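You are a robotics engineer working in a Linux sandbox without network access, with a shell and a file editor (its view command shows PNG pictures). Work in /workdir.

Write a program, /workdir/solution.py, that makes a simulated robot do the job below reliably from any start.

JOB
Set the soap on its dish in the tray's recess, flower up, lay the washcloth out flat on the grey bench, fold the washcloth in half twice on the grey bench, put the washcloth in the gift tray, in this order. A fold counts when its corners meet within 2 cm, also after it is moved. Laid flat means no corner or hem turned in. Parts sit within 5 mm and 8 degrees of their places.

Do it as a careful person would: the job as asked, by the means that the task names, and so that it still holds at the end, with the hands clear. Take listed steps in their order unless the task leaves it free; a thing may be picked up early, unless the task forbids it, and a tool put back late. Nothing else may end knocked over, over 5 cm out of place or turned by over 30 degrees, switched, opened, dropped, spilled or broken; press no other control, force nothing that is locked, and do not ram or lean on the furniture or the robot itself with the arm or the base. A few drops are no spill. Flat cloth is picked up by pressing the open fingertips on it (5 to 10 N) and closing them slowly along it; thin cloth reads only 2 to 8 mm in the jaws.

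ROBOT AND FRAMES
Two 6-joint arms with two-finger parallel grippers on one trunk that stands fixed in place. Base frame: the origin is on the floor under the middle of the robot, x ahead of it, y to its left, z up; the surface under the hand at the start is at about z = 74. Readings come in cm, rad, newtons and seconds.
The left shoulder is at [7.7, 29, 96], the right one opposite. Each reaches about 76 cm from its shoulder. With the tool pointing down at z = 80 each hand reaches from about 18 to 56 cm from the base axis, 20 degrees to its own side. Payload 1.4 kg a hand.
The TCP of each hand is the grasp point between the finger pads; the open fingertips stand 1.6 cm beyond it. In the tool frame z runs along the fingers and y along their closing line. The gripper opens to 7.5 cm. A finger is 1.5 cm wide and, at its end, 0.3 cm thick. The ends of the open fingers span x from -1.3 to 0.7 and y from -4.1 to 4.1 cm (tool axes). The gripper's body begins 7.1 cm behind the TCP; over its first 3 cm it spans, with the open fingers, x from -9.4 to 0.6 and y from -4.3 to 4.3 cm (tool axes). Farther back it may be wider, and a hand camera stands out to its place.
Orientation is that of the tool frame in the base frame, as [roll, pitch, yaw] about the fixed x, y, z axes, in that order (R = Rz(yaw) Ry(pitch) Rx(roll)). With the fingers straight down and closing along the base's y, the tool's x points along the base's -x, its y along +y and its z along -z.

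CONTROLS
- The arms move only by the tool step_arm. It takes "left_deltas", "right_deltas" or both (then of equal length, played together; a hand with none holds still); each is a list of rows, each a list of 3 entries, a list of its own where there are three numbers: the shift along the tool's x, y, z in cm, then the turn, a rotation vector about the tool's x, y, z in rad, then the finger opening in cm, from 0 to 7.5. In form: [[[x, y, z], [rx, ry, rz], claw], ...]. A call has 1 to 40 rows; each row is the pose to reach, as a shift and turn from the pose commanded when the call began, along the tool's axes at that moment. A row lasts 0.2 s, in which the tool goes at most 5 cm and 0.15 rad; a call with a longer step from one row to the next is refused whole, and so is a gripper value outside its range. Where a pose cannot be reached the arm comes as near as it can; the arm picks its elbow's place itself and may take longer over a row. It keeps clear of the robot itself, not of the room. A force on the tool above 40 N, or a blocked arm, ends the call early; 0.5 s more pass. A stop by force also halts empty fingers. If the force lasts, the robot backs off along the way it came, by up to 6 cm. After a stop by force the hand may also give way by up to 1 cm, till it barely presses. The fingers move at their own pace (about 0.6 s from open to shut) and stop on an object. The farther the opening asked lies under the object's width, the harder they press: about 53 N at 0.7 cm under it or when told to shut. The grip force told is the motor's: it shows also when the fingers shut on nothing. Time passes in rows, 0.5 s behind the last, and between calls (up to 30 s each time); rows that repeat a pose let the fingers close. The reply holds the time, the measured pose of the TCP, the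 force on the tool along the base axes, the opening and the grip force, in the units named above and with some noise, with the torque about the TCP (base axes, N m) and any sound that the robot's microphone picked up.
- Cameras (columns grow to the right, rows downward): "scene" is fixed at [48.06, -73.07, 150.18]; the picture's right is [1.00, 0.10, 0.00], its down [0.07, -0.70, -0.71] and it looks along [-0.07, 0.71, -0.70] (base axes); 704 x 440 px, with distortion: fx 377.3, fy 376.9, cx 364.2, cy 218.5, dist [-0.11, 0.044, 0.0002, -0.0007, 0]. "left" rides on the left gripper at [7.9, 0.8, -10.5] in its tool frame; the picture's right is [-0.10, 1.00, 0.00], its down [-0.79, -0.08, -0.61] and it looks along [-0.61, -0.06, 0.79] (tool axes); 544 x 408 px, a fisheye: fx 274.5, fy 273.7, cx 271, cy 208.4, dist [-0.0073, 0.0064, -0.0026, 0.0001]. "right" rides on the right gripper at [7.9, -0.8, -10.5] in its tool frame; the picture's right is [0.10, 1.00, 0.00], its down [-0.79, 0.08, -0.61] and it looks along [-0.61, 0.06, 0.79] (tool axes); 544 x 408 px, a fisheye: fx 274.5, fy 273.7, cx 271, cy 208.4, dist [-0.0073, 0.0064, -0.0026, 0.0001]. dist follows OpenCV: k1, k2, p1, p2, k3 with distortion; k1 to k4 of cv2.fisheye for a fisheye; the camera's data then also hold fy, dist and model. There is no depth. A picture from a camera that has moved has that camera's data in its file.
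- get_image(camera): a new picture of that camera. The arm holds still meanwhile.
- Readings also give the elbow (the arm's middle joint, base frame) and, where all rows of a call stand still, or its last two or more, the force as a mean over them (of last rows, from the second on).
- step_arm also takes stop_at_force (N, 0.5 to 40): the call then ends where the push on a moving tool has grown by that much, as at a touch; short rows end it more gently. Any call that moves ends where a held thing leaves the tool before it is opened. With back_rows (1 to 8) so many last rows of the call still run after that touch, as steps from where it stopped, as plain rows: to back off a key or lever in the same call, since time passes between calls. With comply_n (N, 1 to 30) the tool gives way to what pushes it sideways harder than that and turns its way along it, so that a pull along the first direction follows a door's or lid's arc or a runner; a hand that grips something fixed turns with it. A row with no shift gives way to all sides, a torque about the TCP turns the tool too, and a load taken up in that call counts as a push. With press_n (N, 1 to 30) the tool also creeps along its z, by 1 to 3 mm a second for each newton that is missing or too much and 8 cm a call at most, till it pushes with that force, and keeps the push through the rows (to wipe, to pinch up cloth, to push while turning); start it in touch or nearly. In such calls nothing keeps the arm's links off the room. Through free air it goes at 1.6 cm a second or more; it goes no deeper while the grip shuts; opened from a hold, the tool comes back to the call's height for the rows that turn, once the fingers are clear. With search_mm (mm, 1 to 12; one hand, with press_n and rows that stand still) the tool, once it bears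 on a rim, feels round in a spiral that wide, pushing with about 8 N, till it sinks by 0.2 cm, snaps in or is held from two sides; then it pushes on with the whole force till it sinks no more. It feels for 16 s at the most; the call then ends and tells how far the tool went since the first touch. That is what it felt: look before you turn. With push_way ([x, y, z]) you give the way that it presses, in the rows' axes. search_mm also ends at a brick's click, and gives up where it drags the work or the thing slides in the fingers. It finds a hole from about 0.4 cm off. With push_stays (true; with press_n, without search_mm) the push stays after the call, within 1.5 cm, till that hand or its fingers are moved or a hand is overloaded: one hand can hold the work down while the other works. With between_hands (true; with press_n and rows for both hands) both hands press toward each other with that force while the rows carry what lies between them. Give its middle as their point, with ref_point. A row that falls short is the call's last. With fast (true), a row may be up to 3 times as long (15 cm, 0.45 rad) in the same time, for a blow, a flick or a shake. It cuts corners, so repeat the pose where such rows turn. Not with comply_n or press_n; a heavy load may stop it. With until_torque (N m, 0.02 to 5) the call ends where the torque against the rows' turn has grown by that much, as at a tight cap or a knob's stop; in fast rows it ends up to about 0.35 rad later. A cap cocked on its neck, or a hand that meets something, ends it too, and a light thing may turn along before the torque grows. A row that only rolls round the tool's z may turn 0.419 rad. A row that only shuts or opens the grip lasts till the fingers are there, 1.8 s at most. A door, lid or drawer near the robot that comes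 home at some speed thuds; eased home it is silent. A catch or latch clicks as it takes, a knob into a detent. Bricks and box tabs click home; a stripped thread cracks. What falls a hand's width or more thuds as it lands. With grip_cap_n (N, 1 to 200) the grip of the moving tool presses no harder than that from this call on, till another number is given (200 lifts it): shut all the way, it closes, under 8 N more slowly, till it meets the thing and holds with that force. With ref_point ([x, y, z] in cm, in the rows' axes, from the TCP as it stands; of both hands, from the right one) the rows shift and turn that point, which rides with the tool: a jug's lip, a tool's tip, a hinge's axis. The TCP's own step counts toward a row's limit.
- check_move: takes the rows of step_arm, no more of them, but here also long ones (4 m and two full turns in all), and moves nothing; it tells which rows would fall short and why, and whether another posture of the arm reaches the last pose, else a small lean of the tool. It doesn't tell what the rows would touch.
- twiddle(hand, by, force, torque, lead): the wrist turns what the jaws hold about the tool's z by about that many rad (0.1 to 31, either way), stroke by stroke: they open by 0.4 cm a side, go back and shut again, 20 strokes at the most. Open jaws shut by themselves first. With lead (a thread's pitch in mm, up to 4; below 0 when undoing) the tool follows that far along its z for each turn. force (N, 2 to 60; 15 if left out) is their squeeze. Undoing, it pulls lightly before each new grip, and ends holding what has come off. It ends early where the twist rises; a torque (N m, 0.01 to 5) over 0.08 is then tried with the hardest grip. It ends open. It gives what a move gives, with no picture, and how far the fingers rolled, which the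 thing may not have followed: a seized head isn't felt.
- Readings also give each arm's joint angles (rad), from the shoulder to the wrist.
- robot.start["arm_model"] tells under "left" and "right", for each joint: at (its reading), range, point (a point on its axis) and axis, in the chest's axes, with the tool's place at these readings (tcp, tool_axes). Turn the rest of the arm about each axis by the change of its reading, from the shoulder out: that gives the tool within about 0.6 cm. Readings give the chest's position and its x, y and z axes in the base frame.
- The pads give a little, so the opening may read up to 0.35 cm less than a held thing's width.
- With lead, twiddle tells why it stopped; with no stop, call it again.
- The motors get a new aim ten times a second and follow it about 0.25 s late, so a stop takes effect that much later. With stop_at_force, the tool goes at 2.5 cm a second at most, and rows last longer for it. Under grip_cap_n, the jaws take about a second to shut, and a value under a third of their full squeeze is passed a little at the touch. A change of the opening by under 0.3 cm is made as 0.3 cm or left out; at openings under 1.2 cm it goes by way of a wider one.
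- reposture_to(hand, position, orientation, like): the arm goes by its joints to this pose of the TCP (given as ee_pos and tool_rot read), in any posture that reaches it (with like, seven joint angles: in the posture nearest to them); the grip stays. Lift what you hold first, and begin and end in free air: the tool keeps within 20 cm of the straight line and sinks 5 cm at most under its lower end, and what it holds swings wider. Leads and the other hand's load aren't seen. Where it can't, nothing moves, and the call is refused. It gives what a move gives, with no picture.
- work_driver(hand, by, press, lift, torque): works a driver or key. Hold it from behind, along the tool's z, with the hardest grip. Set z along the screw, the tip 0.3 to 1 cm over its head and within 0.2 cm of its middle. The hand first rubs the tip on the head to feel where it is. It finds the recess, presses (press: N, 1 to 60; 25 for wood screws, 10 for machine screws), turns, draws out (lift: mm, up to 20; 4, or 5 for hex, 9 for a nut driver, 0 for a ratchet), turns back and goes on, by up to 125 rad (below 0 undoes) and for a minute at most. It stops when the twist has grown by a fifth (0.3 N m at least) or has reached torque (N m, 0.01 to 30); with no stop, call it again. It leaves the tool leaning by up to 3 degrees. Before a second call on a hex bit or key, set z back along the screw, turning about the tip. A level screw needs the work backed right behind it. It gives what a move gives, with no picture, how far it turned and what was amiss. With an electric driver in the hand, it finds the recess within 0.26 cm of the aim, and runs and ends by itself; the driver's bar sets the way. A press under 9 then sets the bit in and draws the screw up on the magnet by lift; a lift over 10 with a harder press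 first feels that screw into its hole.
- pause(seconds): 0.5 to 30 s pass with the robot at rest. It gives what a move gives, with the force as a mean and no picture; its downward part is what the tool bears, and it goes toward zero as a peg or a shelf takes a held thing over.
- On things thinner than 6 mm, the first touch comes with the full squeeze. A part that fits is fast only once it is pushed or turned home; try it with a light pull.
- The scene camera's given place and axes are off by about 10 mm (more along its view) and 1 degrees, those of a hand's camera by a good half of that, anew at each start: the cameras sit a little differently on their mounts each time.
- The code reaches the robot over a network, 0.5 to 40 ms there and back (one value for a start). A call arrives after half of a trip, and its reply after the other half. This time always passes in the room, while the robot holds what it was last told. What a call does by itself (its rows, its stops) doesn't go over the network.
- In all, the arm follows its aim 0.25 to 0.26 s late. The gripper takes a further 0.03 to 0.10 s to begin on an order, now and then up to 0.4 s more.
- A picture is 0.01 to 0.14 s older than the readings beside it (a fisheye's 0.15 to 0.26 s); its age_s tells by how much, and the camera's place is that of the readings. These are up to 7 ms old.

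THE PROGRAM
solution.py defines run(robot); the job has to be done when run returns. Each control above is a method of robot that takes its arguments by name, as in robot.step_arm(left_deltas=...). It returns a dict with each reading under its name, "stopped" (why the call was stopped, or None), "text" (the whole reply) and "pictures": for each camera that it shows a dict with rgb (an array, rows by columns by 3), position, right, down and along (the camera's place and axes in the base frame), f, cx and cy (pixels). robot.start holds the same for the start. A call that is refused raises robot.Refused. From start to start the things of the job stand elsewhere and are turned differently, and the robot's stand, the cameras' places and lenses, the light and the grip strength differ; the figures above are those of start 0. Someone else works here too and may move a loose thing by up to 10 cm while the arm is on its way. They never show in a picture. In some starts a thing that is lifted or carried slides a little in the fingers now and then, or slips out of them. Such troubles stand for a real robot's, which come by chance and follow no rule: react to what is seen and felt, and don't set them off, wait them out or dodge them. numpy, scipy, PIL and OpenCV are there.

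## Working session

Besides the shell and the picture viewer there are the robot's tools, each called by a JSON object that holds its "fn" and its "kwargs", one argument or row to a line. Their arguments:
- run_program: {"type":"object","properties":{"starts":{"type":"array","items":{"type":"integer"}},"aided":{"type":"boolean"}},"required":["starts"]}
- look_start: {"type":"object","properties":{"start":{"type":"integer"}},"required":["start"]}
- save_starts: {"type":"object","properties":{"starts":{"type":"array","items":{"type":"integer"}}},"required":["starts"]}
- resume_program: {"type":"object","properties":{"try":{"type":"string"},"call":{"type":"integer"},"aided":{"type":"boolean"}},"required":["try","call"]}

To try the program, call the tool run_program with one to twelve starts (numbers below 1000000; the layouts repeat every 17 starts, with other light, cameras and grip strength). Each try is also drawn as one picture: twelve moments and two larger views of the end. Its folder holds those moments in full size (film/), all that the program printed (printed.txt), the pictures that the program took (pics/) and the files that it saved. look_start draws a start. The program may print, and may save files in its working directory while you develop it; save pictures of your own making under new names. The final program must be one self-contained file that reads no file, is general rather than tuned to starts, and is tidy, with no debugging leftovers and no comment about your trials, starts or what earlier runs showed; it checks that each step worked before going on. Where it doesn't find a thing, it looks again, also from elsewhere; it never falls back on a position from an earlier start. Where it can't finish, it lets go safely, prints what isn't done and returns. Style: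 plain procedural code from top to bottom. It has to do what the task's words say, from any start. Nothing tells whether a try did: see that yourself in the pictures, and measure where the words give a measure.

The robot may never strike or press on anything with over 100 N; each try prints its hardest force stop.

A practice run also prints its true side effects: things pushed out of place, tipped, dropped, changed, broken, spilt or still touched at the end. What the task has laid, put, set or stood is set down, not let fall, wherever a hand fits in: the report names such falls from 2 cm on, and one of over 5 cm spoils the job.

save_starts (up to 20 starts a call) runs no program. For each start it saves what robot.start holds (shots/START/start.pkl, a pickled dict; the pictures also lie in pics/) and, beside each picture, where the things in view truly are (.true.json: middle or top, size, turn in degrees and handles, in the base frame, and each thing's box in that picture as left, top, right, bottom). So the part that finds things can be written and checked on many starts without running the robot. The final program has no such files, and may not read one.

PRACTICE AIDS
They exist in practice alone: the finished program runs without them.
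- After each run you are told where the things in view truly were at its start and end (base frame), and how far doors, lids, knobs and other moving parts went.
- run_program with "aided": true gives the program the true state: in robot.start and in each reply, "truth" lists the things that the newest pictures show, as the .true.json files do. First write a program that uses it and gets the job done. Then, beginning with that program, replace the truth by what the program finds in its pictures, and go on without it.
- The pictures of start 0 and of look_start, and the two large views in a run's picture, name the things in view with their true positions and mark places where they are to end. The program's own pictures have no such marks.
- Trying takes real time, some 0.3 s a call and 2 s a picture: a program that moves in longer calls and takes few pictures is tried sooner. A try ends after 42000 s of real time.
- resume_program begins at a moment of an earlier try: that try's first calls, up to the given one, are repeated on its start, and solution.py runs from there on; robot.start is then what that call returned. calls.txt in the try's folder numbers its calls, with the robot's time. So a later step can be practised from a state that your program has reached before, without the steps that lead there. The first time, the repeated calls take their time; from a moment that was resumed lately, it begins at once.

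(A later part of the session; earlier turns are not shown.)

```bash
cd /workdir; cat src/70_spread.py
```

```text
# ---------------------------------------------------------------- taking hold of the cloth

AHEAD, LEFT = np.array([1.0, 0.0]), np.array([0.0, 1.0])
CLOTH_GRIP = 45
HEM_DEPTH, HEM_ASIDE, HEM_PITCH = 3.3, 1.3, 24
TIP_DEPTH = 3.6
LEAST_OPENING = {1: 0.12, 2: 0.52, 4: 0.9}


def holds_cloth(hand):
    return opening_of(hand) > LEAST_OPENING[1]


def pinch(hand, place, yaw, opening):
    """Presses the open fingertips on the cloth and closes them along it. Tells whether they hold it."""
    level = level_under("cloth", np.asarray(place)) + CLOTH_LAYER
    pose = pitched(hand, pose_at(place, level + 1.0, yaw, opening=opening))
    if pose is None or travel(hand, raised(pose, 3), height=level + 8) or not settle(hand, pose, 0.25, tries=2):
        return False
    openings = [opening] * 8 + list(np.arange(opening - 0.5, 1.4, -0.5)) + [0] * 3
    press(hand, 8, [opened(aim_of(hand), opening) for opening in openings], grip_cap_n=CLOTH_GRIP)
    lift_off(hand, 2.0)
    return holds_cloth(hand)


def scoop(hand, edge, inward, yaw, pitch, layers, depth):
    """One fingertip pins the cloth, the other pushes its edge up against it. Tells whether they hold it."""
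    thickness = CLOTH_LAYER * layers - 0.08
    pinned = edge + depth * inward
    sense = np.sign(inward @ across(towards(yaw)))

    def closed_to(opening):
        roll = np.degrees(np.arcsin(min(thickness / np.clip(opening, 1.5, depth), 0.35)))
        return pose_at(pinned - inward * opening / 2, BENCH_Z + 1.0 + thickness / 2, yaw, pitch, sense * roll, opening)

    openings = np.arange(depth + 1.3, 1.2, -0.4)
    for opening in openings[[0, -1]]:
        pose = pitched(hand, closed_to(opening))
        if pose is None:
            return False
        pitch = pose[4]
    first = closed_to(openings[0])
    if not settle(hand, first, within=0.2, tries=2):
        return False
    slack = aim_of(hand) - first
    rows = [first] * 8 + [closed_to(opening) for opening in openings[1:]] + [opened(closed_to(0.4 * layers), 0)] * 3
    press(hand, 8, [row + slack for row in rows], grip_cap_n=CLOTH_GRIP)
    lift_off(hand, 2.0)
    return opening_of(hand) > LEAST_OPENING[layers]


def camera_over(hand, place, yaws, z=BENCH_Z + 7.5):
    """The most upright pose, at this height and one of these yaws, that has the hand's camera over a place."""
    out = towards(outward(hand, place))
    best = (np.inf, None)
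    for yaw in yaws:
        for beyond in np.arange(-10.0, 8.0):
            pose = pose_at(place + beyond * out - (tool_axes(yaw, 0, 0) @ CAMERA)[:2], z, yaw, opening=OPEN)
            lean = needed_lean(hand, pose)
            if lean is not None and clear_of_beam(pose, 0.5):
                miss = length(pose[:2] + (leant_axes(hand, pose, lean) @ CAMERA)[:2] - place) + abs(lean) / 10
                best = min(best, (miss, pose), key=lambda pair: pair[0])
    if best[1] is None:
        raise Mishap("the washcloth lies too far off")
    return best[1]


def sight_from_outside(hand, corner, ways):
    """Fits a corner of several layers in a view from outside, where the upper ones do not hide the lowest."""
    for _ in range(3):
        pose = camera_over(hand, corner - 4.0 * ways[0] - 2.5 * ways[1], -SIDE[hand] * np.arange(90, 136, 15))
        travel(hand, pose, height=pose[2] + 3 * (length(aim_of(hand)[:2] - pose[:2]) > 8))
        shape = seen_shape([look(hand)], CLOTH_Z + 0.1)
        tip = farthest(shape, -ways[0] - ways[1])
        fit = fit_corner(shape, corner if length(tip - corner) < 2.5 else tip, ways)
        if fit is not None and length(fit[0] - corner) < 3.0:
            return fit
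        corner = tip
    raise Mishap("the washcloth's corner is not seen")


def take_edge(hand, corner, inward, sideways, aside, yaw, pitch=0.0, layers=1, depth=HEM_DEPTH):
    """Takes the cloth by an edge, so far aside from its corner, after a close look at that corner."""
    def hover():
        above = pose_at(corner + 1.5 * inward + aside * sideways, BENCH_Z + 7, yaw, pitch, opening=OPEN)
        travel(hand, above, height=BENCH_Z + 7)

    for _ in range(3):
        if layers > 1:
            fit = sight_from_outside(hand, corner, (inward, sideways))
            hover()
        else:
            hover()
            fit = fit_corner(seen_shape([look(hand)], BENCH_Z + 0.2), corner, (inward, sideways))
        corner, edge_way = (corner, sideways) if fit is None else (fit[0], fit[2])
        if scoop(hand, corner + aside * edge_way, inward, yaw, pitch, layers, depth):
            return
        let_go({hand: -inward})
    raise Mishap(f"the {hand} hand did not get hold of the washcloth's edge")


def pat(hand, corner, inward, level):
    """Presses a corner, which springs up when it is let go, flat with the fingertips."""
    place = corner + 3.5 * inward
    yaw = reached_yaw(hand, place, heading(inward) + 90)
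    if yaw is not None:
        pose = pitched(hand, pose_at(place, BENCH_Z + 1.2, yaw, opening=2.5))
        travel(hand, raised(pose, level + 2.2 - pose[2]), height=level + 6)
        press(hand, 8, [aim_of(hand)] * 14)
        lift_off(hand, 6.0, step=1.5)


def carry(paths, step=3.0):
    """Takes the hands that hold the cloth through these poses."""
    legs = zip(*[zip([aim_of(hand)] + goals, goals) for hand, goals in paths.items()])
    rows = {hand: [] for hand in paths}
    for leg in legs:
        count = max(len(line(start, goal, step)) for start, goal in leg)
        for hand, (start, goal) in zip(paths, leg):
            rows[hand] += list(np.linspace(start, goal, count + 1)[1:])
    if play(rows) or not all(holds_cloth(hand) for hand in paths):
        raise Mishap("the washcloth slipped from the fingers")


def arrive(goals):
    """Works off what the joints' friction has left of the way to these poses."""
    misses = {hand: goal[:3] - true_tool(hand)[0] for hand, goal in goals.items()}
    if 0.15 < max(length(miss) for miss in misses.values()) < 2.5:
        move_both({hand: shifted(aim_of(hand), 0.8 * miss) for hand, miss in misses.items()})


def let_go(ways, opening=7.0):
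    """Opens the hands, each giving way to the side on which the held hem is to fall, and rises."""
    play({hand: [opened(shifted(aim_of(hand), way * gap / 2), gap) for gap in np.linspace(0, opening, 5)[1:]]
          + [opened(shifted(aim_of(hand), way * opening / 2), opening)] * 2 for hand, way in ways.items()})
    move_both({hand: raised(aim_of(hand), 7) for hand in ways}, step=2.0)


def abreast(stations, middle, width, turns):
    """Poses for both hands, side by side at each x and z, with their own yaw and pitch."""
    return {hand: [pose_at([x, middle + SIDE[hand] * width / 2], z, *turns[hand]) for x, z in stations] for hand in HANDS}


# ---------------------------------------------------------------- laying the cloth out flat

def likely_corners(shape, hint, missed):
    """Points of the cloth's outline with their ways inward, those most like a corner first."""
    angles, inward, crooked = bends(shape)
    points = shape["points"]
    reach = length(points - arms["right"]["base"][:2])
    merit = length(points - shape["middle"]) / 5 - np.abs(angles - 88) / 20 - np.minimum(crooked, 1.0) / 0.3
    merit -= reach / 12 + np.maximum(reach - 55, 0) / 2 + np.maximum(world["front"] - points[:, 0], 0)
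    merit -= sum(length(points - tip) < 3 for tip in missed) * 1.5
    if hint is not None:
        merit += 6 * ramp(length(points - hint), 4.0, 1.0)
    return [(points[i], inward[i] if 45 < angles[i] < 150 else unit(shape["middle"] - points[i])) for i in np.argsort(-merit)]


def reached_yaw(hand, place, yaw):
    """This yaw or the opposite one, whichever the hand reaches a place on the bench with, or None."""
    out = outward(hand, place)
    turns = sorted(wrap(yaw - out + np.array([0, 180])), key=abs)
    return next((out + turn for turn in turns if pitched(hand, pose_at(place, BENCH_Z + 1.2, out + turn)) is not None), None)


def take_a_corner(hint=None, lies_open=False):
    """The right hand takes the likeliest corner. Gives the yaw at which the cloth hangs ahead and to the left."""
    missed = []
    for attempt in range(6):
        shape = find_cloth()
        park("left")
        for tip, way in likely_corners(shape, hint, missed):
            clear = beyond_box(tip - 1.5 * way, world["tray"], TRAY_SIZE) > 2 and (tip - 1.5 * way)[0] > world["front"] + 1.5
            yaw = reached_yaw("right", tip + 1.5 * way, heading(way) + 90)
            if clear and yaw is not None and (lies_open or attempt > 1):
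                travel("right", pose_at(tip + 1.5 * way, BENCH_Z + 7, yaw, opening=OPEN))
                held, yaw = scoop("right", tip, way, yaw, 0.0, 1, TIP_DEPTH), -45.0
                break
            place = tip + (2.3 + 0.3 * attempt) * way
            yaw = reached_yaw("right", place, heading(way))
            if yaw is not None:
                held, yaw = pinch("right", place, yaw, 3.5 + 0.5 * attempt), 45.0 if towards(yaw) @ way > 0 else -55.0
                break
        else:
            break
        if held:
            if beyond_box(tip, world["tray"], TRAY_SIZE) < 0:
                high = raised(aim_of("right"), 30)
                carry({"right": [high, shifted(high, 22 * LEFT)]})
            return yaw
        missed.append(tip)
        let_go({"right": 0 * way})
    raise Mishap("no corner of the washcloth could be taken")


def sight_trail(place, way):
    """Looks at the trailing cloth with the left hand's camera. Gives its silhouette and its tip."""
    for _ in range(2):
        move("left", pose_at(place - 6 * AHEAD, 99, -10, opening=OPEN))
        shape = seen_shape([look("left")])
        at = np.argmax(shape["points"] @ way)
        place = shape["points"][at] - 2 * AHEAD
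        if np.roll(shape["seen"], 12 - at)[:25].all():
            break
    return shape, shape["points"][at]


def trail_out(middle, hint):
    """Hangs the cloth by a corner and trails it onto the bench, so that the opposite corner lies open."""
    x = max(world["front"] + 15, 42)
    yaw = take_a_corner(hint)
    for _ in range(4):
        stations = ((0, 95), *[(14, 116)] * 5, (10, 112), (-14, 88), (-19, 86))
        carry({"right": [pose_at([x, middle + y], z, yaw + 20 * (y < 0)) for y, z in stations]})
        shape, tip = sight_trail(np.array([x, middle + 15]), LEFT)
        trail = length(tip - [x, middle - 19])
        print(f"the cloth trails {trail:.1f} cm")
        if trail > 30.0:
            return yaw, shape
        # What hangs lowest is a corner: trailed the other way, it comes to lie before the right hand.
        park("left")
        top = BENCH_Z + max(trail, 18.0) + 7
        stations = ((-11, 116), *[(-13, top)] * 5, (3, top - 12), (14, top - 20), (14, 77))
        carry({"right": [pose_at([x - 2, middle + y], z, 20) for y, z in stations]})
        let_go({"right": 0 * LEFT}, 4.0)
        yaw = take_a_corner(farthest(find_cloth(), -LEFT), lies_open=True)
    raise Mishap("the washcloth would not hang from a corner")


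def take_beside_tip(shape):
    """The left hand takes the trailing cloth on its far edge, a hand's width from the tip."""
    for attempt in range(3):
        at = np.argmax(shape["points"] @ LEFT) - int((7.0 - attempt) / OUTLINE_STEP)
        inward = across(unit(shape["points"][(at + 6) % len(shape["points"])] - shape["points"][at - 6]))
        place = shape["points"][at] + 1.5 * inward
        yaw = min(wrap(heading(inward) - 20, 180) + 20, outward("left", place) + 100)
        if pinch("left", place, yaw, 4.0 + attempt):
            return
        let_go({"left": 0 * inward})
        shape = sight_trail(place, LEFT)[0]
    raise Mishap("the left hand did not get hold of the washcloth")


def take_neighbouring_corner(middle, yaw):
    """Lays the cloth down doubled askew, which frees a corner next to the held one, and takes that."""
    end = np.clip(world["front"] + 29, 52, 59)
    turns = {"left": (0, 0), "right": (yaw + 5, 0)}
    carry(abreast([(42, 100)], middle, 28.5, turns))
    carry(abreast([(end - 24, 101), (end - 5, 82), (end, 76.5)], middle, 30.5, turns))
    let_go({"left": 0 * LEFT}, 3.0)
    move("left", pose_at([end - 17, middle + 4], 96, -20, opening=OPEN))
    shape, held = seen_shape([look("left")]), true_tool("right")[0][:2]
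    angles, _, crooked = bends(shape)
    span = length(shape["points"] - held)
    merit = -shape["points"][:, 0] / 3 - np.abs(angles - 90) / 20 - np.minimum(crooked, 1.0) / 0.25 - np.abs(span - 26.5) / 2
    best = np.argmax(merit)
    print(f"the next corner makes {angles[best]:.0f} degrees, {span[best]:.1f} cm from the held one")
    if not (55 < angles[best] < 130 and 20 < span[best] < 31):
        raise Mishap("no second corner of the washcloth came free")
    corner = shape["points"][best]
    to_held = unit(held - corner)
    yaw = heading(to_held)
    pitch = next((pitch for pitch in (16, 8) if clear_of_beam(pose_at(corner, BENCH_Z + 1, yaw, pitch), 1.5)), 0)
    take_edge("left", corner, across(to_held), to_held, HEM_ASIDE, yaw, pitch)


def lay_toward_robot(middle, width, turns):
    """Lifts the cloth by two neighbouring corners, brushes its hem back and lays it down. Gives its middle."""
    end = max(world["front"] + 3.5, 26) + HEM_DEPTH + 0.5
    start = max(np.mean([aim_of(hand)[0] for hand in HANDS]), end + 10)
    carry(abreast([(start, 100), (end + 30, 104), (end + 32, 104)] + [(end + 32, 104)] * 6, middle, width - 0.5, turns))
    carry(abreast([(end + 31, 100), (end + 24, 97.5), (end + 3, 77.5), (end, 75.4)], middle, width, turns), step=2.2)
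    let_go({hand: -AHEAD * (turns[hand][1] == HEM_PITCH) for hand in HANDS}, 6.0)
    return np.array([end + CLOTH_SIDE / 2 - HEM_DEPTH, middle])


def take_near_corners(corners):
    ahead, left = sheet_axes(corners)
    for hand, corner in zip(HANDS, corners):
        take_edge(hand, corner, ahead, -SIDE[hand] * left, HEM_ASIDE, heading(ahead) - 90 * SIDE[hand], HEM_PITCH)


def lay_flat():
    """Lays the cloth out flat between tray and board, from however it lies. Gives its corners."""
    check_boxes()
    middle = find_lane()[0]
    yaw, shape = trail_out(middle, world.pop("corner", None))
    take_beside_tip(shape)
    take_neighbouring_corner(middle, yaw)
    by_hems = {hand: (-90 * SIDE[hand], HEM_PITCH) for hand in HANDS}
    place = lay_toward_robot(middle, 25.0, dict(by_hems, right=(yaw, 14 * (yaw > 0))))
    for attempt in range(4):
        corners, sides, strays, blunt = measure_sheet(place)
        print(f"laid out with sides {sides.round(1)}, straying {strays:.1f} cm, blunt by {blunt:.1f} cm")
        if attempt > 0 and sides.min() > CLOTH_SIDE - 1.5 and strays < 1.3 and blunt < 1.2:
            return corners
        if attempt == 3 or sides[1] < 21 or sides.min() < 16:
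            break
        take_near_corners(corners)
        apart = length(true_tool("left")[0] - true_tool("right")[0])
        place = lay_toward_robot(middle, min(CLOTH_SIDE - 2 * HEM_ASIDE + 0.3, apart + 3.5), by_hems)
    raise Mishap("the washcloth did not come to lie flat")


def uncover(thing):
    """Lifts the cloth off a thing that may lie under it and puts it down clear of that."""
    hidden = find_cloth()["middle"]
    yaw = take_a_corner()
    carry({"right": [pose_at([max(world["front"] + 12, 40), find_lane()[0] - 4], z, yaw) for z in (98, 117)]})
    view = look("scene")
    found = spot_thing(view, thing)
    room = np.min([length(MAP - (hidden if found is None else found[:2])) - 6, MAP[..., 0] - world["front"],
                   beyond_box(MAP, world["tray"], TRAY_SIZE)], 0)
    if world["board"] is not None:
        room = np.minimum(room, beyond_box(MAP, world["board"], BOARD_SIZE) + 2)
    reach = length(MAP - arms["right"]["base"][:2])
    pile = MAP.reshape(-1, 2)[np.argmax(room - np.maximum(reach - 60, 0) - 50 * (MAP[..., 1] < world["tray"][1]))]
    ends = [pile + 11 * towards(outward("right", pile) + turn) for turn in range(90, 271, 15)]
    end = max(ends, key=lambda end: on_map(room, [end])[0])
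    carry({"right": [pose_at(pile, 117, yaw), pose_at(pile, 87, yaw), pose_at(end, BENCH_Z + 2, yaw)]})
    let_go({"right": 0 * end}, 4.0)
```

```bash
cd /workdir; cat src/80_fold.py; echo ------; cat dev/r1.py; echo -----; cat dev/r2.py; echo ----; cat dev/d5.py; echo ----; cat dev/harness.py; cat dev/mk.py dev/s2.sh
```

```text
# ---------------------------------------------------------------- folding the cloth and laying it in

# A hem that is let go falls this much beyond its depth; the first fold is laid askew by half of what the
# inner layer gains on the outer in the second.
HEM_FALL, FIRST_SKEW = 0.8, 0.7
END_DEPTH, END_ASIDE, END_FALL, END_SKEW = 4.6, 6.5, 0.2, 0.4
STACK_DEPTH, STACK_ASIDE = 5.0, 7.5
HALF = CLOTH_SIDE / 2


def sight_corner(hand, ways):
    """The corner that the held hem is to come down on."""
    shape = seen_shape([look(hand)], BENCH_Z + 0.2)
    low = shape["points"][shape["seen"] & (length(shape["points"] - aim_of(hand)[:2]) < 20)]
    fit = fit_corner(shape, low[np.argmin(low @ (ways[0] + ways[1]))], ways) if len(low) else None
    if fit is None:
        raise Mishap("the corner to fold onto is not seen")
    return fit[0]


def fold_in_half(corners):
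    """Folds the near edge onto the far one, with both hands. Gives the corners of the doubled cloth."""
    ahead, left = sheet_axes(corners)
    take_near_corners(corners)
    far = corners[2:, 0].mean() - 5
    back = np.clip(far - max(world["front"] + 19, 49), 0, aim_of("left")[0] - 26)
    lifted = {hand: pose_at(aim_of(hand)[:2] - back * ahead, 83, *aim_of(hand)[3:5]) for hand in HANDS}
    carry({hand: [pose, shifted(pose, np.r_[(far - back - 11 - pose[0]) * ahead, -1])] for hand, pose in lifted.items()}, step=1.5)
    targets = [sight_corner(hand, (-ahead, -SIDE[hand] * left)) for hand in HANDS]
    left = unit(targets[0] - targets[1])
    ahead = -across(left)
    middle = np.mean(targets, 0) - (HEM_DEPTH + HEM_FALL) * ahead - FIRST_SKEW * left
    width = length(aim_of("left")[:2] - aim_of("right")[:2])
    paths = {hand: [pose_at(middle + SIDE[hand] * width / 2 * left - short * ahead, z, heading(ahead) - 90 * SIDE[hand], HEM_PITCH)
                    for short, z in ((2.5, 80), (0.5, 77.5), (0, 75.6))] for hand in HANDS}
    carry(paths, step=1.2)
    arrive({hand: path[-1] for hand, path in paths.items()})
    let_go({hand: ahead for hand in HANDS})
    world["corner"] = targets[1]
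    for hand, target in zip(HANDS, targets):
        pat(hand, target - FIRST_SKEW * left, unit(-ahead - SIDE[hand] * left), BENCH_Z + 1.0)
    corners, sides, strays, blunt = measure_sheet(middle - 3 * ahead, BENCH_Z + 0.5)
    print(f"folded once with sides {sides.round(1)}, straying {strays:.1f} cm, blunt by {blunt:.1f} cm")
    if np.abs(sides - [HALF + 0.5, CLOTH_SIDE + 0.5] * 2).max() > 2.2:
        raise Mishap("the first fold is not true")
    return corners


def fold_again(corners):
    """Folds the left end onto the right one, with the left hand. Gives the corners of the stack."""
    ahead, left = sheet_axes(corners)
    park("right")
    end = corners[2, 1] + 6
    back = max(min(find_lane()[1] - HALF - 1.5, -2) - end, 0)
    last = corners[2] + (6 + back + END_DEPTH - 2) * left - (END_ASIDE - 1) * ahead
    last = pitched("left", pose_at(last, 76, heading(ahead)))
    pitch = 30 if last is None else last[4]
    take_edge("left", corners[3], -left, -ahead, END_ASIDE, heading(ahead), pitch, layers=2, depth=END_DEPTH)
    pose = pose_at(aim_of("left")[:2] + back * left, 83, *aim_of("left")[3:5])
    carry({"left": [pose]}, step=1.5)
    world["corner"], left, _ = sight_from_outside("right", corners[2] + (back + 1.0) * left, (left, -ahead))
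    park("right")
    ahead = -across(left)
    goal = world["corner"] + (END_DEPTH + END_FALL) * left - (END_ASIDE + END_SKEW) * ahead
    stations = ((12, 82.5), (2.5, 80.5), (0.5, 78), (0, 76.3))
    path = [pose_at(goal + short * left, z, heading(ahead), pose[4]) for short, z in stations]
    carry({"left": path}, step=1.2)
    arrive({"left": path[-1]})
    let_go({"left": -left}, OPEN)
    move("left", pose_at([32, 18], 96, 0, opening=OPEN))
    pat("right", world["corner"], unit(left - ahead), BENCH_Z + 2.0)
    corners, sides, strays, blunt = measure_sheet(world["corner"] + HALF / 2 * (left - ahead), BENCH_Z + 1.0)
    print(f"folded twice with sides {sides.round(1)}, straying {strays:.1f} cm, blunt by {blunt:.1f} cm")
    if np.abs(sides - HALF - 0.5).max() > 2.5:
        raise Mishap("the second fold is not true")
    return corners


def lay_in_tray(corners):
    """Takes all four layers by their open side and lays the stack into the compartment, its crease first."""
    ahead, left = sheet_axes(corners)
    park(*HANDS)
    check_boxes()
    middle = on_tray(COMPARTMENT)
    tray_ahead, tray_left = towards(middle[3]), across(towards(middle[3]))
    end = middle[:2] + (HALF / 2 - STACK_ASIDE) * tray_ahead - (HALF / 2 - STACK_DEPTH - 0.3) * tray_left
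    last = pitched("right", pose_at(end, middle[2] + 2.0, middle[3], roll=8))
    if last is None:
        raise GiveUp("the tray is out of reach")
    take_edge("right", corners[2], left, -ahead, STACK_ASIDE, heading(ahead), last[4], layers=4, depth=STACK_DEPTH)
    pose, hang = aim_of("right"), HALF + 1 - STACK_DEPTH
    path = [shifted(pose, np.r_[2 * left, 5]), pose_at(pose[:2] + 5 * left, 94, pose[3], pose[4])]
    path += [pose_at(end + (hang + 3) * tray_left, z, middle[3], last[4]) for z in (94, middle[2] + hang + 1.5)]
    carry({"right": path}, step=1.8)
    arc = [pose_at(end + (hang + 3) * (1 - sine) * tray_left, last[2] + (hang - 1) * cosine, middle[3], last[4], 8 * sine)
           for cosine, sine in map(towards, (20, 40, 60, 75, 90))]
    carry({"right": arc}, step=1.5)
    press("right", 8, [aim_of("right")] * 8)
    let_go({"right": -tray_left}, 5.2)
    world["corner"] = middle[:2] + HALF / 2 * (tray_ahead - tray_left)
    pat("right", world["corner"], unit(tray_left - tray_ahead), middle[2] + 2.0)
    move("right", pose_at(middle[:2] - 3.5 * tray_ahead, 97, middle[3], opening=OPEN))
    shape = seen_shape([look("right")], middle[2] + 1.0)
    corners = fit_sheet(shape)
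    sides, strays, blunt = sheet_faults(shape, corners)
    print(f"laid in with sides {sides.round(1)}, straying {strays:.1f} cm, blunt by {blunt:.1f} cm")
    if np.abs(sides - HALF - 0.5).max() > 2.5 or beyond_box(corners, middle, np.full(2, COMPARTMENT_SIDE)).max() > 0.3:
        raise Mishap("the folded washcloth does not lie neatly in the tray")


# ---------------------------------------------------------------- the job

CLOTH_ATTEMPTS = 6


def free_hands():
    """Lowers what the hands still hold to the bench, lets go and draws them back."""
    holding = [hand for hand in HANDS if LEAST_OPENING[1] < opening_of(hand) < 2.5]
    if holding:
        middle = find_lane()[0]
        width = min(length(aim_of("left")[:2] - aim_of("right")[:2]) - 3, 24) if len(holding) == 2 else 0.0
        for z in (max(aim_of(holding[0])[2], 88), BENCH_Z + 3):
            goals = {hand: pose_at([world["front"] + 16, middle + SIDE[hand] * width / 2], z, *aim_of(hand)[3:5])
                     for hand in holding}
            for _ in range(3):
                if not move_both(goals, step=2.0):
                    break
                come_to_rest(holding[0])
    play({hand: [opened(aim_of(hand), OPEN)] * 3 for hand in HANDS})
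    park(*HANDS)


def pack_cloth():
    for _ in range(CLOTH_ATTEMPTS):
        try:
            lay_in_tray(fold_again(fold_in_half(lay_flat())))
            return
        except Mishap as mishap:
            print(f"starting over with the washcloth: {mishap}")
            free_hands()
    raise GiveUp("the washcloth would not come out right")


def run(robot):
    begin(robot)
    to_do = ["dish in the recess", "soap on the dish", "washcloth laid flat, folded twice and in the tray"]
    try:
        calibrate()
        for thing in ("dish", "soap"):
            put_in_tray(thing)
            to_do.pop(0)
        pack_cloth()
        to_do.pop(0)
    except (GiveUp, Mishap, robot.Refused) as trouble:
        print(f"stopped: {trouble}")
    free_hands()
    print("not done: " + "; ".join(to_do) if to_do else "all done")
------
START = 2
def resume(robot):
    k = next(k for k, s in STARTS.items() if s == START); load_cal(pickle.loads(CALS[k]))
    world['tray'][3] = wrap(world['tray'][3], 180); world['front'] = find_front_edge(look('scene'))
    for h in HANDS: arms[h]['aim'][6] = OPEN
    DEV['order'] = np.argsort(own()[:, 2])
def own(): return np.array(truth('washcloth')['own_corners'])
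def rel(ahead):
    C = own()[DEV['order']]; return np.c_[(C[1:, :2] - C[0, :2]) @ np.c_[ahead, across(ahead)], C[1:, 2] - C[0, 2]].round(1).tolist()
def spread_xy():
    C = own()[:, :2]; return round(length(C[:, None] - C).max(), 2)
def shot(name, cams=('right',)):
    tag(name)
    for c in cams: look(c)
    p = true_pose('right'); print(name, 'gap', opening_of('right'), 'z', p[2].round(1), 'corners from hand', ((own()[DEV['order']] - p[:3]) @ yawed(p[3])).round(1).tolist())
-----
START = 2
def resume(robot):
    k = next(k for k, s in STARTS.items() if s == START); load_cal(pickle.loads(CALS[k]))
    world['tray'][3] = wrap(world['tray'][3], 180); world['front'] = find_front_edge(look('scene'))
    for h in HANDS: arms[h]['aim'][6] = OPEN
    DEV['order'] = np.argsort(own()[:, 2])
def own(): return np.array(truth('washcloth')['own_corners'])
def rel(ahead):
    C = own()[DEV['order']]; return np.c_[(C[1:, :2] - C[0, :2]) @ np.c_[ahead, across(ahead)], C[1:, 2] - C[0, 2]].round(1).tolist()
def spread_xy():
    C = own()[:, :2]; return round(length(C[:, None] - C).max(), 2)
def shot(name, cams=('right',)):
    tag(name)
    for c in cams: look(c)
    p = true_pose('right'); print(name, 'gap', opening_of('right'), 'z', p[2].round(1), 'corners from hand', ((own()[DEV['order']] - p[:3]) @ yawed(p[3])).round(1).tolist())
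def squeeze(place, yaw, pitch, opening, force, level):
    pose = pitched('right', pose_at(place, level + 1.5, yaw, pitch, opening=opening))
    travel('right', raised(pose, 3), height=84); settle('right', pose, 0.25, tries=2)
    openings = [opening] * 10 + list(np.arange(opening - 0.4, 2.0, -0.4)) + [0] * 4
    press('right', force, [opened(aim_of('right'), o) for o in openings], grip_cap_n=CLOTH_GRIP)
    shot('closed'); lift_off('right', 2.0)
def down_and_open(opening, way=np.zeros(2)):
    press('right', 10, [aim_of('right')] * 15); shot('pressed')
    g0 = opening_of('right'); a = aim_of('right')
    press('right', 10, [opened(shifted(a, way * (g - g0) / 2), g) for g in np.r_[[g0 + 0.6] * 6, np.arange(g0 + 1.0, opening, 0.4), opening, opening]]); shot('opened')
    lift_off('right', 7, step=1.5); shot('up')
def exp(robot):
    resume(robot)
    corners = measure_sheet(own()[:, :2].mean(0) + [-7, 7], BENCH_Z + 1.0)[0]
    ahead, left = sheet_axes(corners); before = np.array(rel(ahead)); park('left')
    middle = on_tray(COMPARTMENT); turn = wrap(middle[3] - heading(ahead)); c = corners.mean(0)
    place = c + OFF[0] * ahead + OFF[1] * left; yaw = heading(ahead) + YAW
    squeeze(place, yaw, 0, OPENING, FORCE, BENCH_Z + 1.5)
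    pose = aim_of('right'); print('pose', pose); out = unit(place - c) if length(OFF) > 1 else 0 * c; hang = length(OFF) + (8 if length(OFF) > 1 else 6)
    end = middle[:2] + yawed(turn)[:2, :2] @ (place - c); out2 = yawed(turn)[:2, :2] @ out
    carry({'right': [shifted(pose, np.r_[-2 * out, 5]), pose_at(pose[:2] - 6 * out, 80 + hang, pose[3], pose[4])]}, step=1.8); shot('hang', ('right', 'scene'))
    path = [pose_at(end - hang * out2, 80 + hang, pose[3] + turn, pose[4])]
    path += [pose_at(end - hang * (1 - s) * out2, middle[2] + 2.5 + (hang - 1) * co, pose[3] + turn, pose[4]) for co, s in map(towards, (0, 20, 40, 60, 75, 90))]
    carry({'right': path}, step=1.6)
    down_and_open(OPENING)
    print('RESULT', OFF, YAW, OPENING, FORCE, 'before', before.tolist(), 'after', rel(towards(middle[3])), spread_xy())
    travel('right', pose_at(middle[:2] - [3, 0], 95, 0, opening=OPEN)); tag('end'); look('right')
----
_calibrate = calibrate
def calibrate():
    k = key_of(state['robot'])
    if k in CALS:
        load_cal(pickle.loads(CALS[k])); move_both({h: opened(rest_pose(h), OPEN) for h in HANDS})
        world['tray'][3] = wrap(world['tray'][3], 180); world['front'] = find_front_edge(look('scene'))
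    else:
        _calibrate(); pickle.dump((k, cal_state()), open('cal.pkl', 'wb'))
def own(): return np.array(truth('washcloth')['own_corners'])
def rel(ahead):
    C = own()[DEV['order']]; return np.c_[(C[1:, :2] - C[0, :2]) @ np.c_[ahead, across(ahead)], C[1:, 2] - C[0, 2]].round(1).tolist()
def spread_xy():
    C = own()[:, :2]; return round(length(C[:, None] - C).max(), 2)
def pictures(name, z=0.0, yaw0=0.0):
    c = own()[:, :2].mean(0)
    for i, (yaw, pitch, off, h) in enumerate(((-45, 20, -1, 81), (0, 25, -1, 81), (90, 25, 0, 81), (130, 0, 0, 81))):
        try:
            pose = pose_at(c + off * towards(yaw0 + yaw), h + z, yaw0 + yaw, pitch, opening=OPEN)
            if i == 3: pose = camera_over('right', c + [4.5, -4.5], [105, 120, 135], h + z)
            (travel if i == 0 else move)('right', pose)
            tag(f'{name}_p{i}'); look('right')
        except (GiveUp, Mishap) as e: print('pic', i, e)
_let_go = let_go
def let_go(ways, opening=7.0):
    if DEV['stack'] and DEV['stack'][-1] in ('fold_again', 'fold_in_half'):
        tag('before_release'); look(list(ways)[0])
    _let_go(ways, opening)
_pat = pat
def pat(hand, corner, inward, level):
    tag('before_pat'); look('scene'); before = own()
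    _pat(hand, corner, inward, level)
    tag('after_pat'); look('scene'); near = length(before[:, :2] - corner) < 6
    print('PAT', hand, (own() - before)[near].round(1).tolist(), 'z', (own()[near, 2] - 74).round(1).tolist())
_fold1 = fold_in_half
def fold_in_half(corners):
    C = own(); near = np.argsort(C[:, 0])[:2]; far = np.argsort(C[:, 0])[2:]
    B, Cc = near[np.argsort(C[near, 1])]; A, D = far[np.argsort(C[far, 1])]; DEV['order'] = [A, B, Cc, D]
    return _fold1(corners)
_lay = lay_in_tray
def lay_in_tray(corners):
    print('FOLDED', rel(sheet_axes(corners)[0]), 'spread', spread_xy())
    park('left'); pictures('fold2')
    ok = True
    try: _lay(corners)
    except Mishap as m:
        ok = False; print('mishap', m)
        if 'neatly' not in str(m): raise
    print('INTRAY', rel(towards(world['tray'][3])), 'spread', spread_xy(), 'ok', ok)
    pictures('tray', 3.0, world['tray'][3])
    if not ok or state['readings']['time_s'] < 560: raise Mishap('again')
def pack_cloth():
    while state['readings']['time_s'] < 680:
        try:
            lay_in_tray(fold_again(fold_in_half(lay_flat())))
            return
        except Mishap as mishap:
            print(f"starting over with the washcloth: {mishap}")
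            free_hands()
----

# ================================================================ DEV HARNESS
import re, builtins, os, pickle, traceback, time
np.set_printoptions(precision=1, suppress=True, linewidth=200)
DEV = {'tag': '', 'views': [], 'truth': {}, 'calls': 0, 'log': [], 'odd': []}
def print(*a):
    with open('out.txt', 'a') as f: builtins.print('[%.0f #%d]' % (state.get('readings', {}).get('time_s', 0), DEV['calls']), *a, file=f)
def tag(t): DEV['tag'] = t
def _truth(r):
    t = r.get('truth')
    if isinstance(t, dict): t = t.get('things')
    for x in t or []: DEV['truth'][x['name']] = x
def truth(n): return DEV['truth'].get(n)
class Proxy:
    def __init__(s, r): s.r = r; s.start = r.start; s.Refused = r.Refused; _truth(r.start)
    def __getattr__(s, n):
        def f(**k):
            DEV['calls'] += 1
            r = getattr(s.r, n)(**k); _truth(r)
            if r.get('stopped'): print('STOPPED', DEV['tag'], r['stopped'], {a: b for a, b in k.items() if 'deltas' not in a})
            odd = [l for l in r.get('text', '').splitlines() if not re.match(r'(time_s|left_|right_|chest|left joints|right joints|picture|truth|scene:|left:|right:)', l)]
            if odd and n != 'get_image' and not r.get('stopped'): DEV['odd'].append((DEV['calls'], DEV['tag'], odd))
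            if any('short' in l or 'reach' in l for l in odd): print('ODD', DEV['tag'], ' / '.join(odd)[:300])
            if n != 'get_image': DEV['log'].append((DEV['calls'], DEV['tag'], {a: b for a, b in r.items() if a not in ('pictures', 'truth', 'text')}))
            return r
        return f
_make_view = make_view
def make_view(camera, picture):
    v = _make_view(camera, picture)
    who = '>'.join(DEV['stack'])
    DEV['views'].append(dict(camera=camera, picture=picture, readings={a: b for a, b in state['readings'].items() if a not in ('pictures', 'truth', 'text')},
        tag=DEV['tag'] or who, who=who, truth=dict(DEV['truth']), call=DEV['calls'], world=pickle.loads(pickle.dumps(world))))
    return v
def cal_state():
    return dict(arms={h: {k: arms[h][k] for k in ('errors', 'tip', 'mount') if k in arms[h]} for h in HANDS}, scene=state.get('scene_errors'), tint=state['bench_tint'], world=dict(world))
def load_cal(c):
    for h in HANDS:
        arms[h].update(c['arms'][h]); set_errors(h, arms[h]['errors']); take_bearings(h)
    state.update(scene_errors=c['scene'], bench_tint=c['tint']); world.update(c['world'])
def key_of(robot): return '%.2f_%.1f_%.1f' % (robot.start['pictures']['scene']['f'], *robot.start['pictures']['scene']['position'][:2])
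def quick_cal():
    k = key_of(state['robot'])
    if k in CALS:
        load_cal(pickle.loads(CALS[k])); move_both({h: opened(rest_pose(h), OPEN) for h in HANDS})
    else:
        calibrate(); pickle.dump((k, cal_state()), open('cal.pkl', 'wb'))
def corners(t=''):
    c = truth('washcloth'); C = np.array(c['own_corners'])
    print(t, 'corners', C.tolist(), 'open', c['lies_open'], 'top', c['top_z'], 'sides', length(C - np.roll(C, 1, 0)))
    return C
def _traced(name):
    f = globals()[name]
    def g(*a, **k):
        DEV['stack'].append(name); DEV['tag'] = '>'.join(DEV['stack'][-3:])
        try:
            r = f(*a, **k)
            if name in HOOK and DEV['truth']: HOOK[name](r, *a)
            if name in ('pick_up', 'set_down', 'pinch', 'scoop', 'plan_move', 'draw_nearer'):
                print('.', name, a[0], r if name != 'plan_move' else r and (r[:2], r[2].round(1).tolist()), *([opening_of(a[0])] if a[0] in HANDS else []))
            return r
        finally:
            DEV['stack'].pop(); DEV['tag'] = '>'.join(DEV['stack'][-3:])
    globals()[name] = g
def _seated(r, thing, *a):
    if not DEV['views'][-1]['who'].endswith('seated'): return
    t = truth('wooden gift tray'); d = truth('soap dish' if thing == 'dish' else 'round soap'); y = wrap(t['yaw'], 180)
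    print('TRUE', thing, r, np.round((np.array(d['centre'][:2]) - t['centre'][:2]) @ yawed(y)[:2, :2] - RECESS[:2], 2).tolist(), d['foot_top_z'][0], 'tilt', d['tilt'])
def _sheet(*a):
    c = truth('washcloth'); C = np.array(c['own_corners']); D = length(C[:, None] - C)
    print('TRUE cloth', C.tolist(), 'open', c['lies_open'], 'top', c['top_z'], 'gaps', np.sort(D[np.triu_indices(4, 1)]))
HOOK = {'seated': _seated, 'measure_sheet': _sheet, 'lay_in_tray': _sheet} if True else {}
DEV['stack'] = []
for _n in 'set_into_tray calibrate find_thing pick_up set_down seated draw_nearer plan_move uncover pinch scoop take_edge take_a_corner trail_out take_beside_tip take_neighbouring_corner lay_toward_robot lay_flat measure_sheet sight_corner fold_in_half fold_again lay_in_tray find_cloth check_in_hand'.split():
    if _n in globals(): _traced(_n)
_run = globals().get('run')
def run(robot):
    r = Proxy(robot)
    try:
        if 'exp' in globals():
            begin(r); exp(r)
        else: _run(r)
    except Exception:
        print(traceback.format_exc()[-1500:])
    finally:
        pickle.dump(dict(views=DEV['views'], cal=cal_state(), start={a: b for a, b in robot.start.items() if a != 'pictures'}, log=DEV['log'], odd=DEV['odd']), open('log.pkl', 'wb'))
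import sys,glob,pickle,os
os.chdir('/workdir')
s=''.join(open(f).read() for f in sorted(glob.glob('src/*.py')))
if len(sys.argv)>1:
    s+=open('dev/harness.py').read()
    cals={};starts={}
    for f in sorted(glob.glob('runs/*/cal.pkl')):
        k,c=pickle.load(open(f,'rb')); cals[k]=pickle.dumps(c); starts[k]=int(f.split('start')[1].split('/')[0])
    if sys.argv[1]!='log':
        s+='CALS=%r\nSTARTS=%r\n'%(cals,starts)+open(sys.argv[1]).read()
open('solution.py','w').write(s); compile(s,'solution.py','exec')
r=$1; shift; for s in "$@"; do echo "== $s"; grep -E 'trails|next corner|laid out|folded|laid in|FOLDED|INTRAY|starting over|Trace|Error|STOPPED|stopped|done|corners lie' runs/${r}_start$s/out.txt | sed -e 's/the cloth trails/tr/; s/starting over with the washcloth/XX/; s/with sides//; s/straying/st/; s/ cm//g; s/blunt by/bl/; s/the next corner makes/nc/; s/from the held one//; s/ #[0-9]*\]/]/' | cut -c1-110 | tr '\n' '|'; echo; done
```

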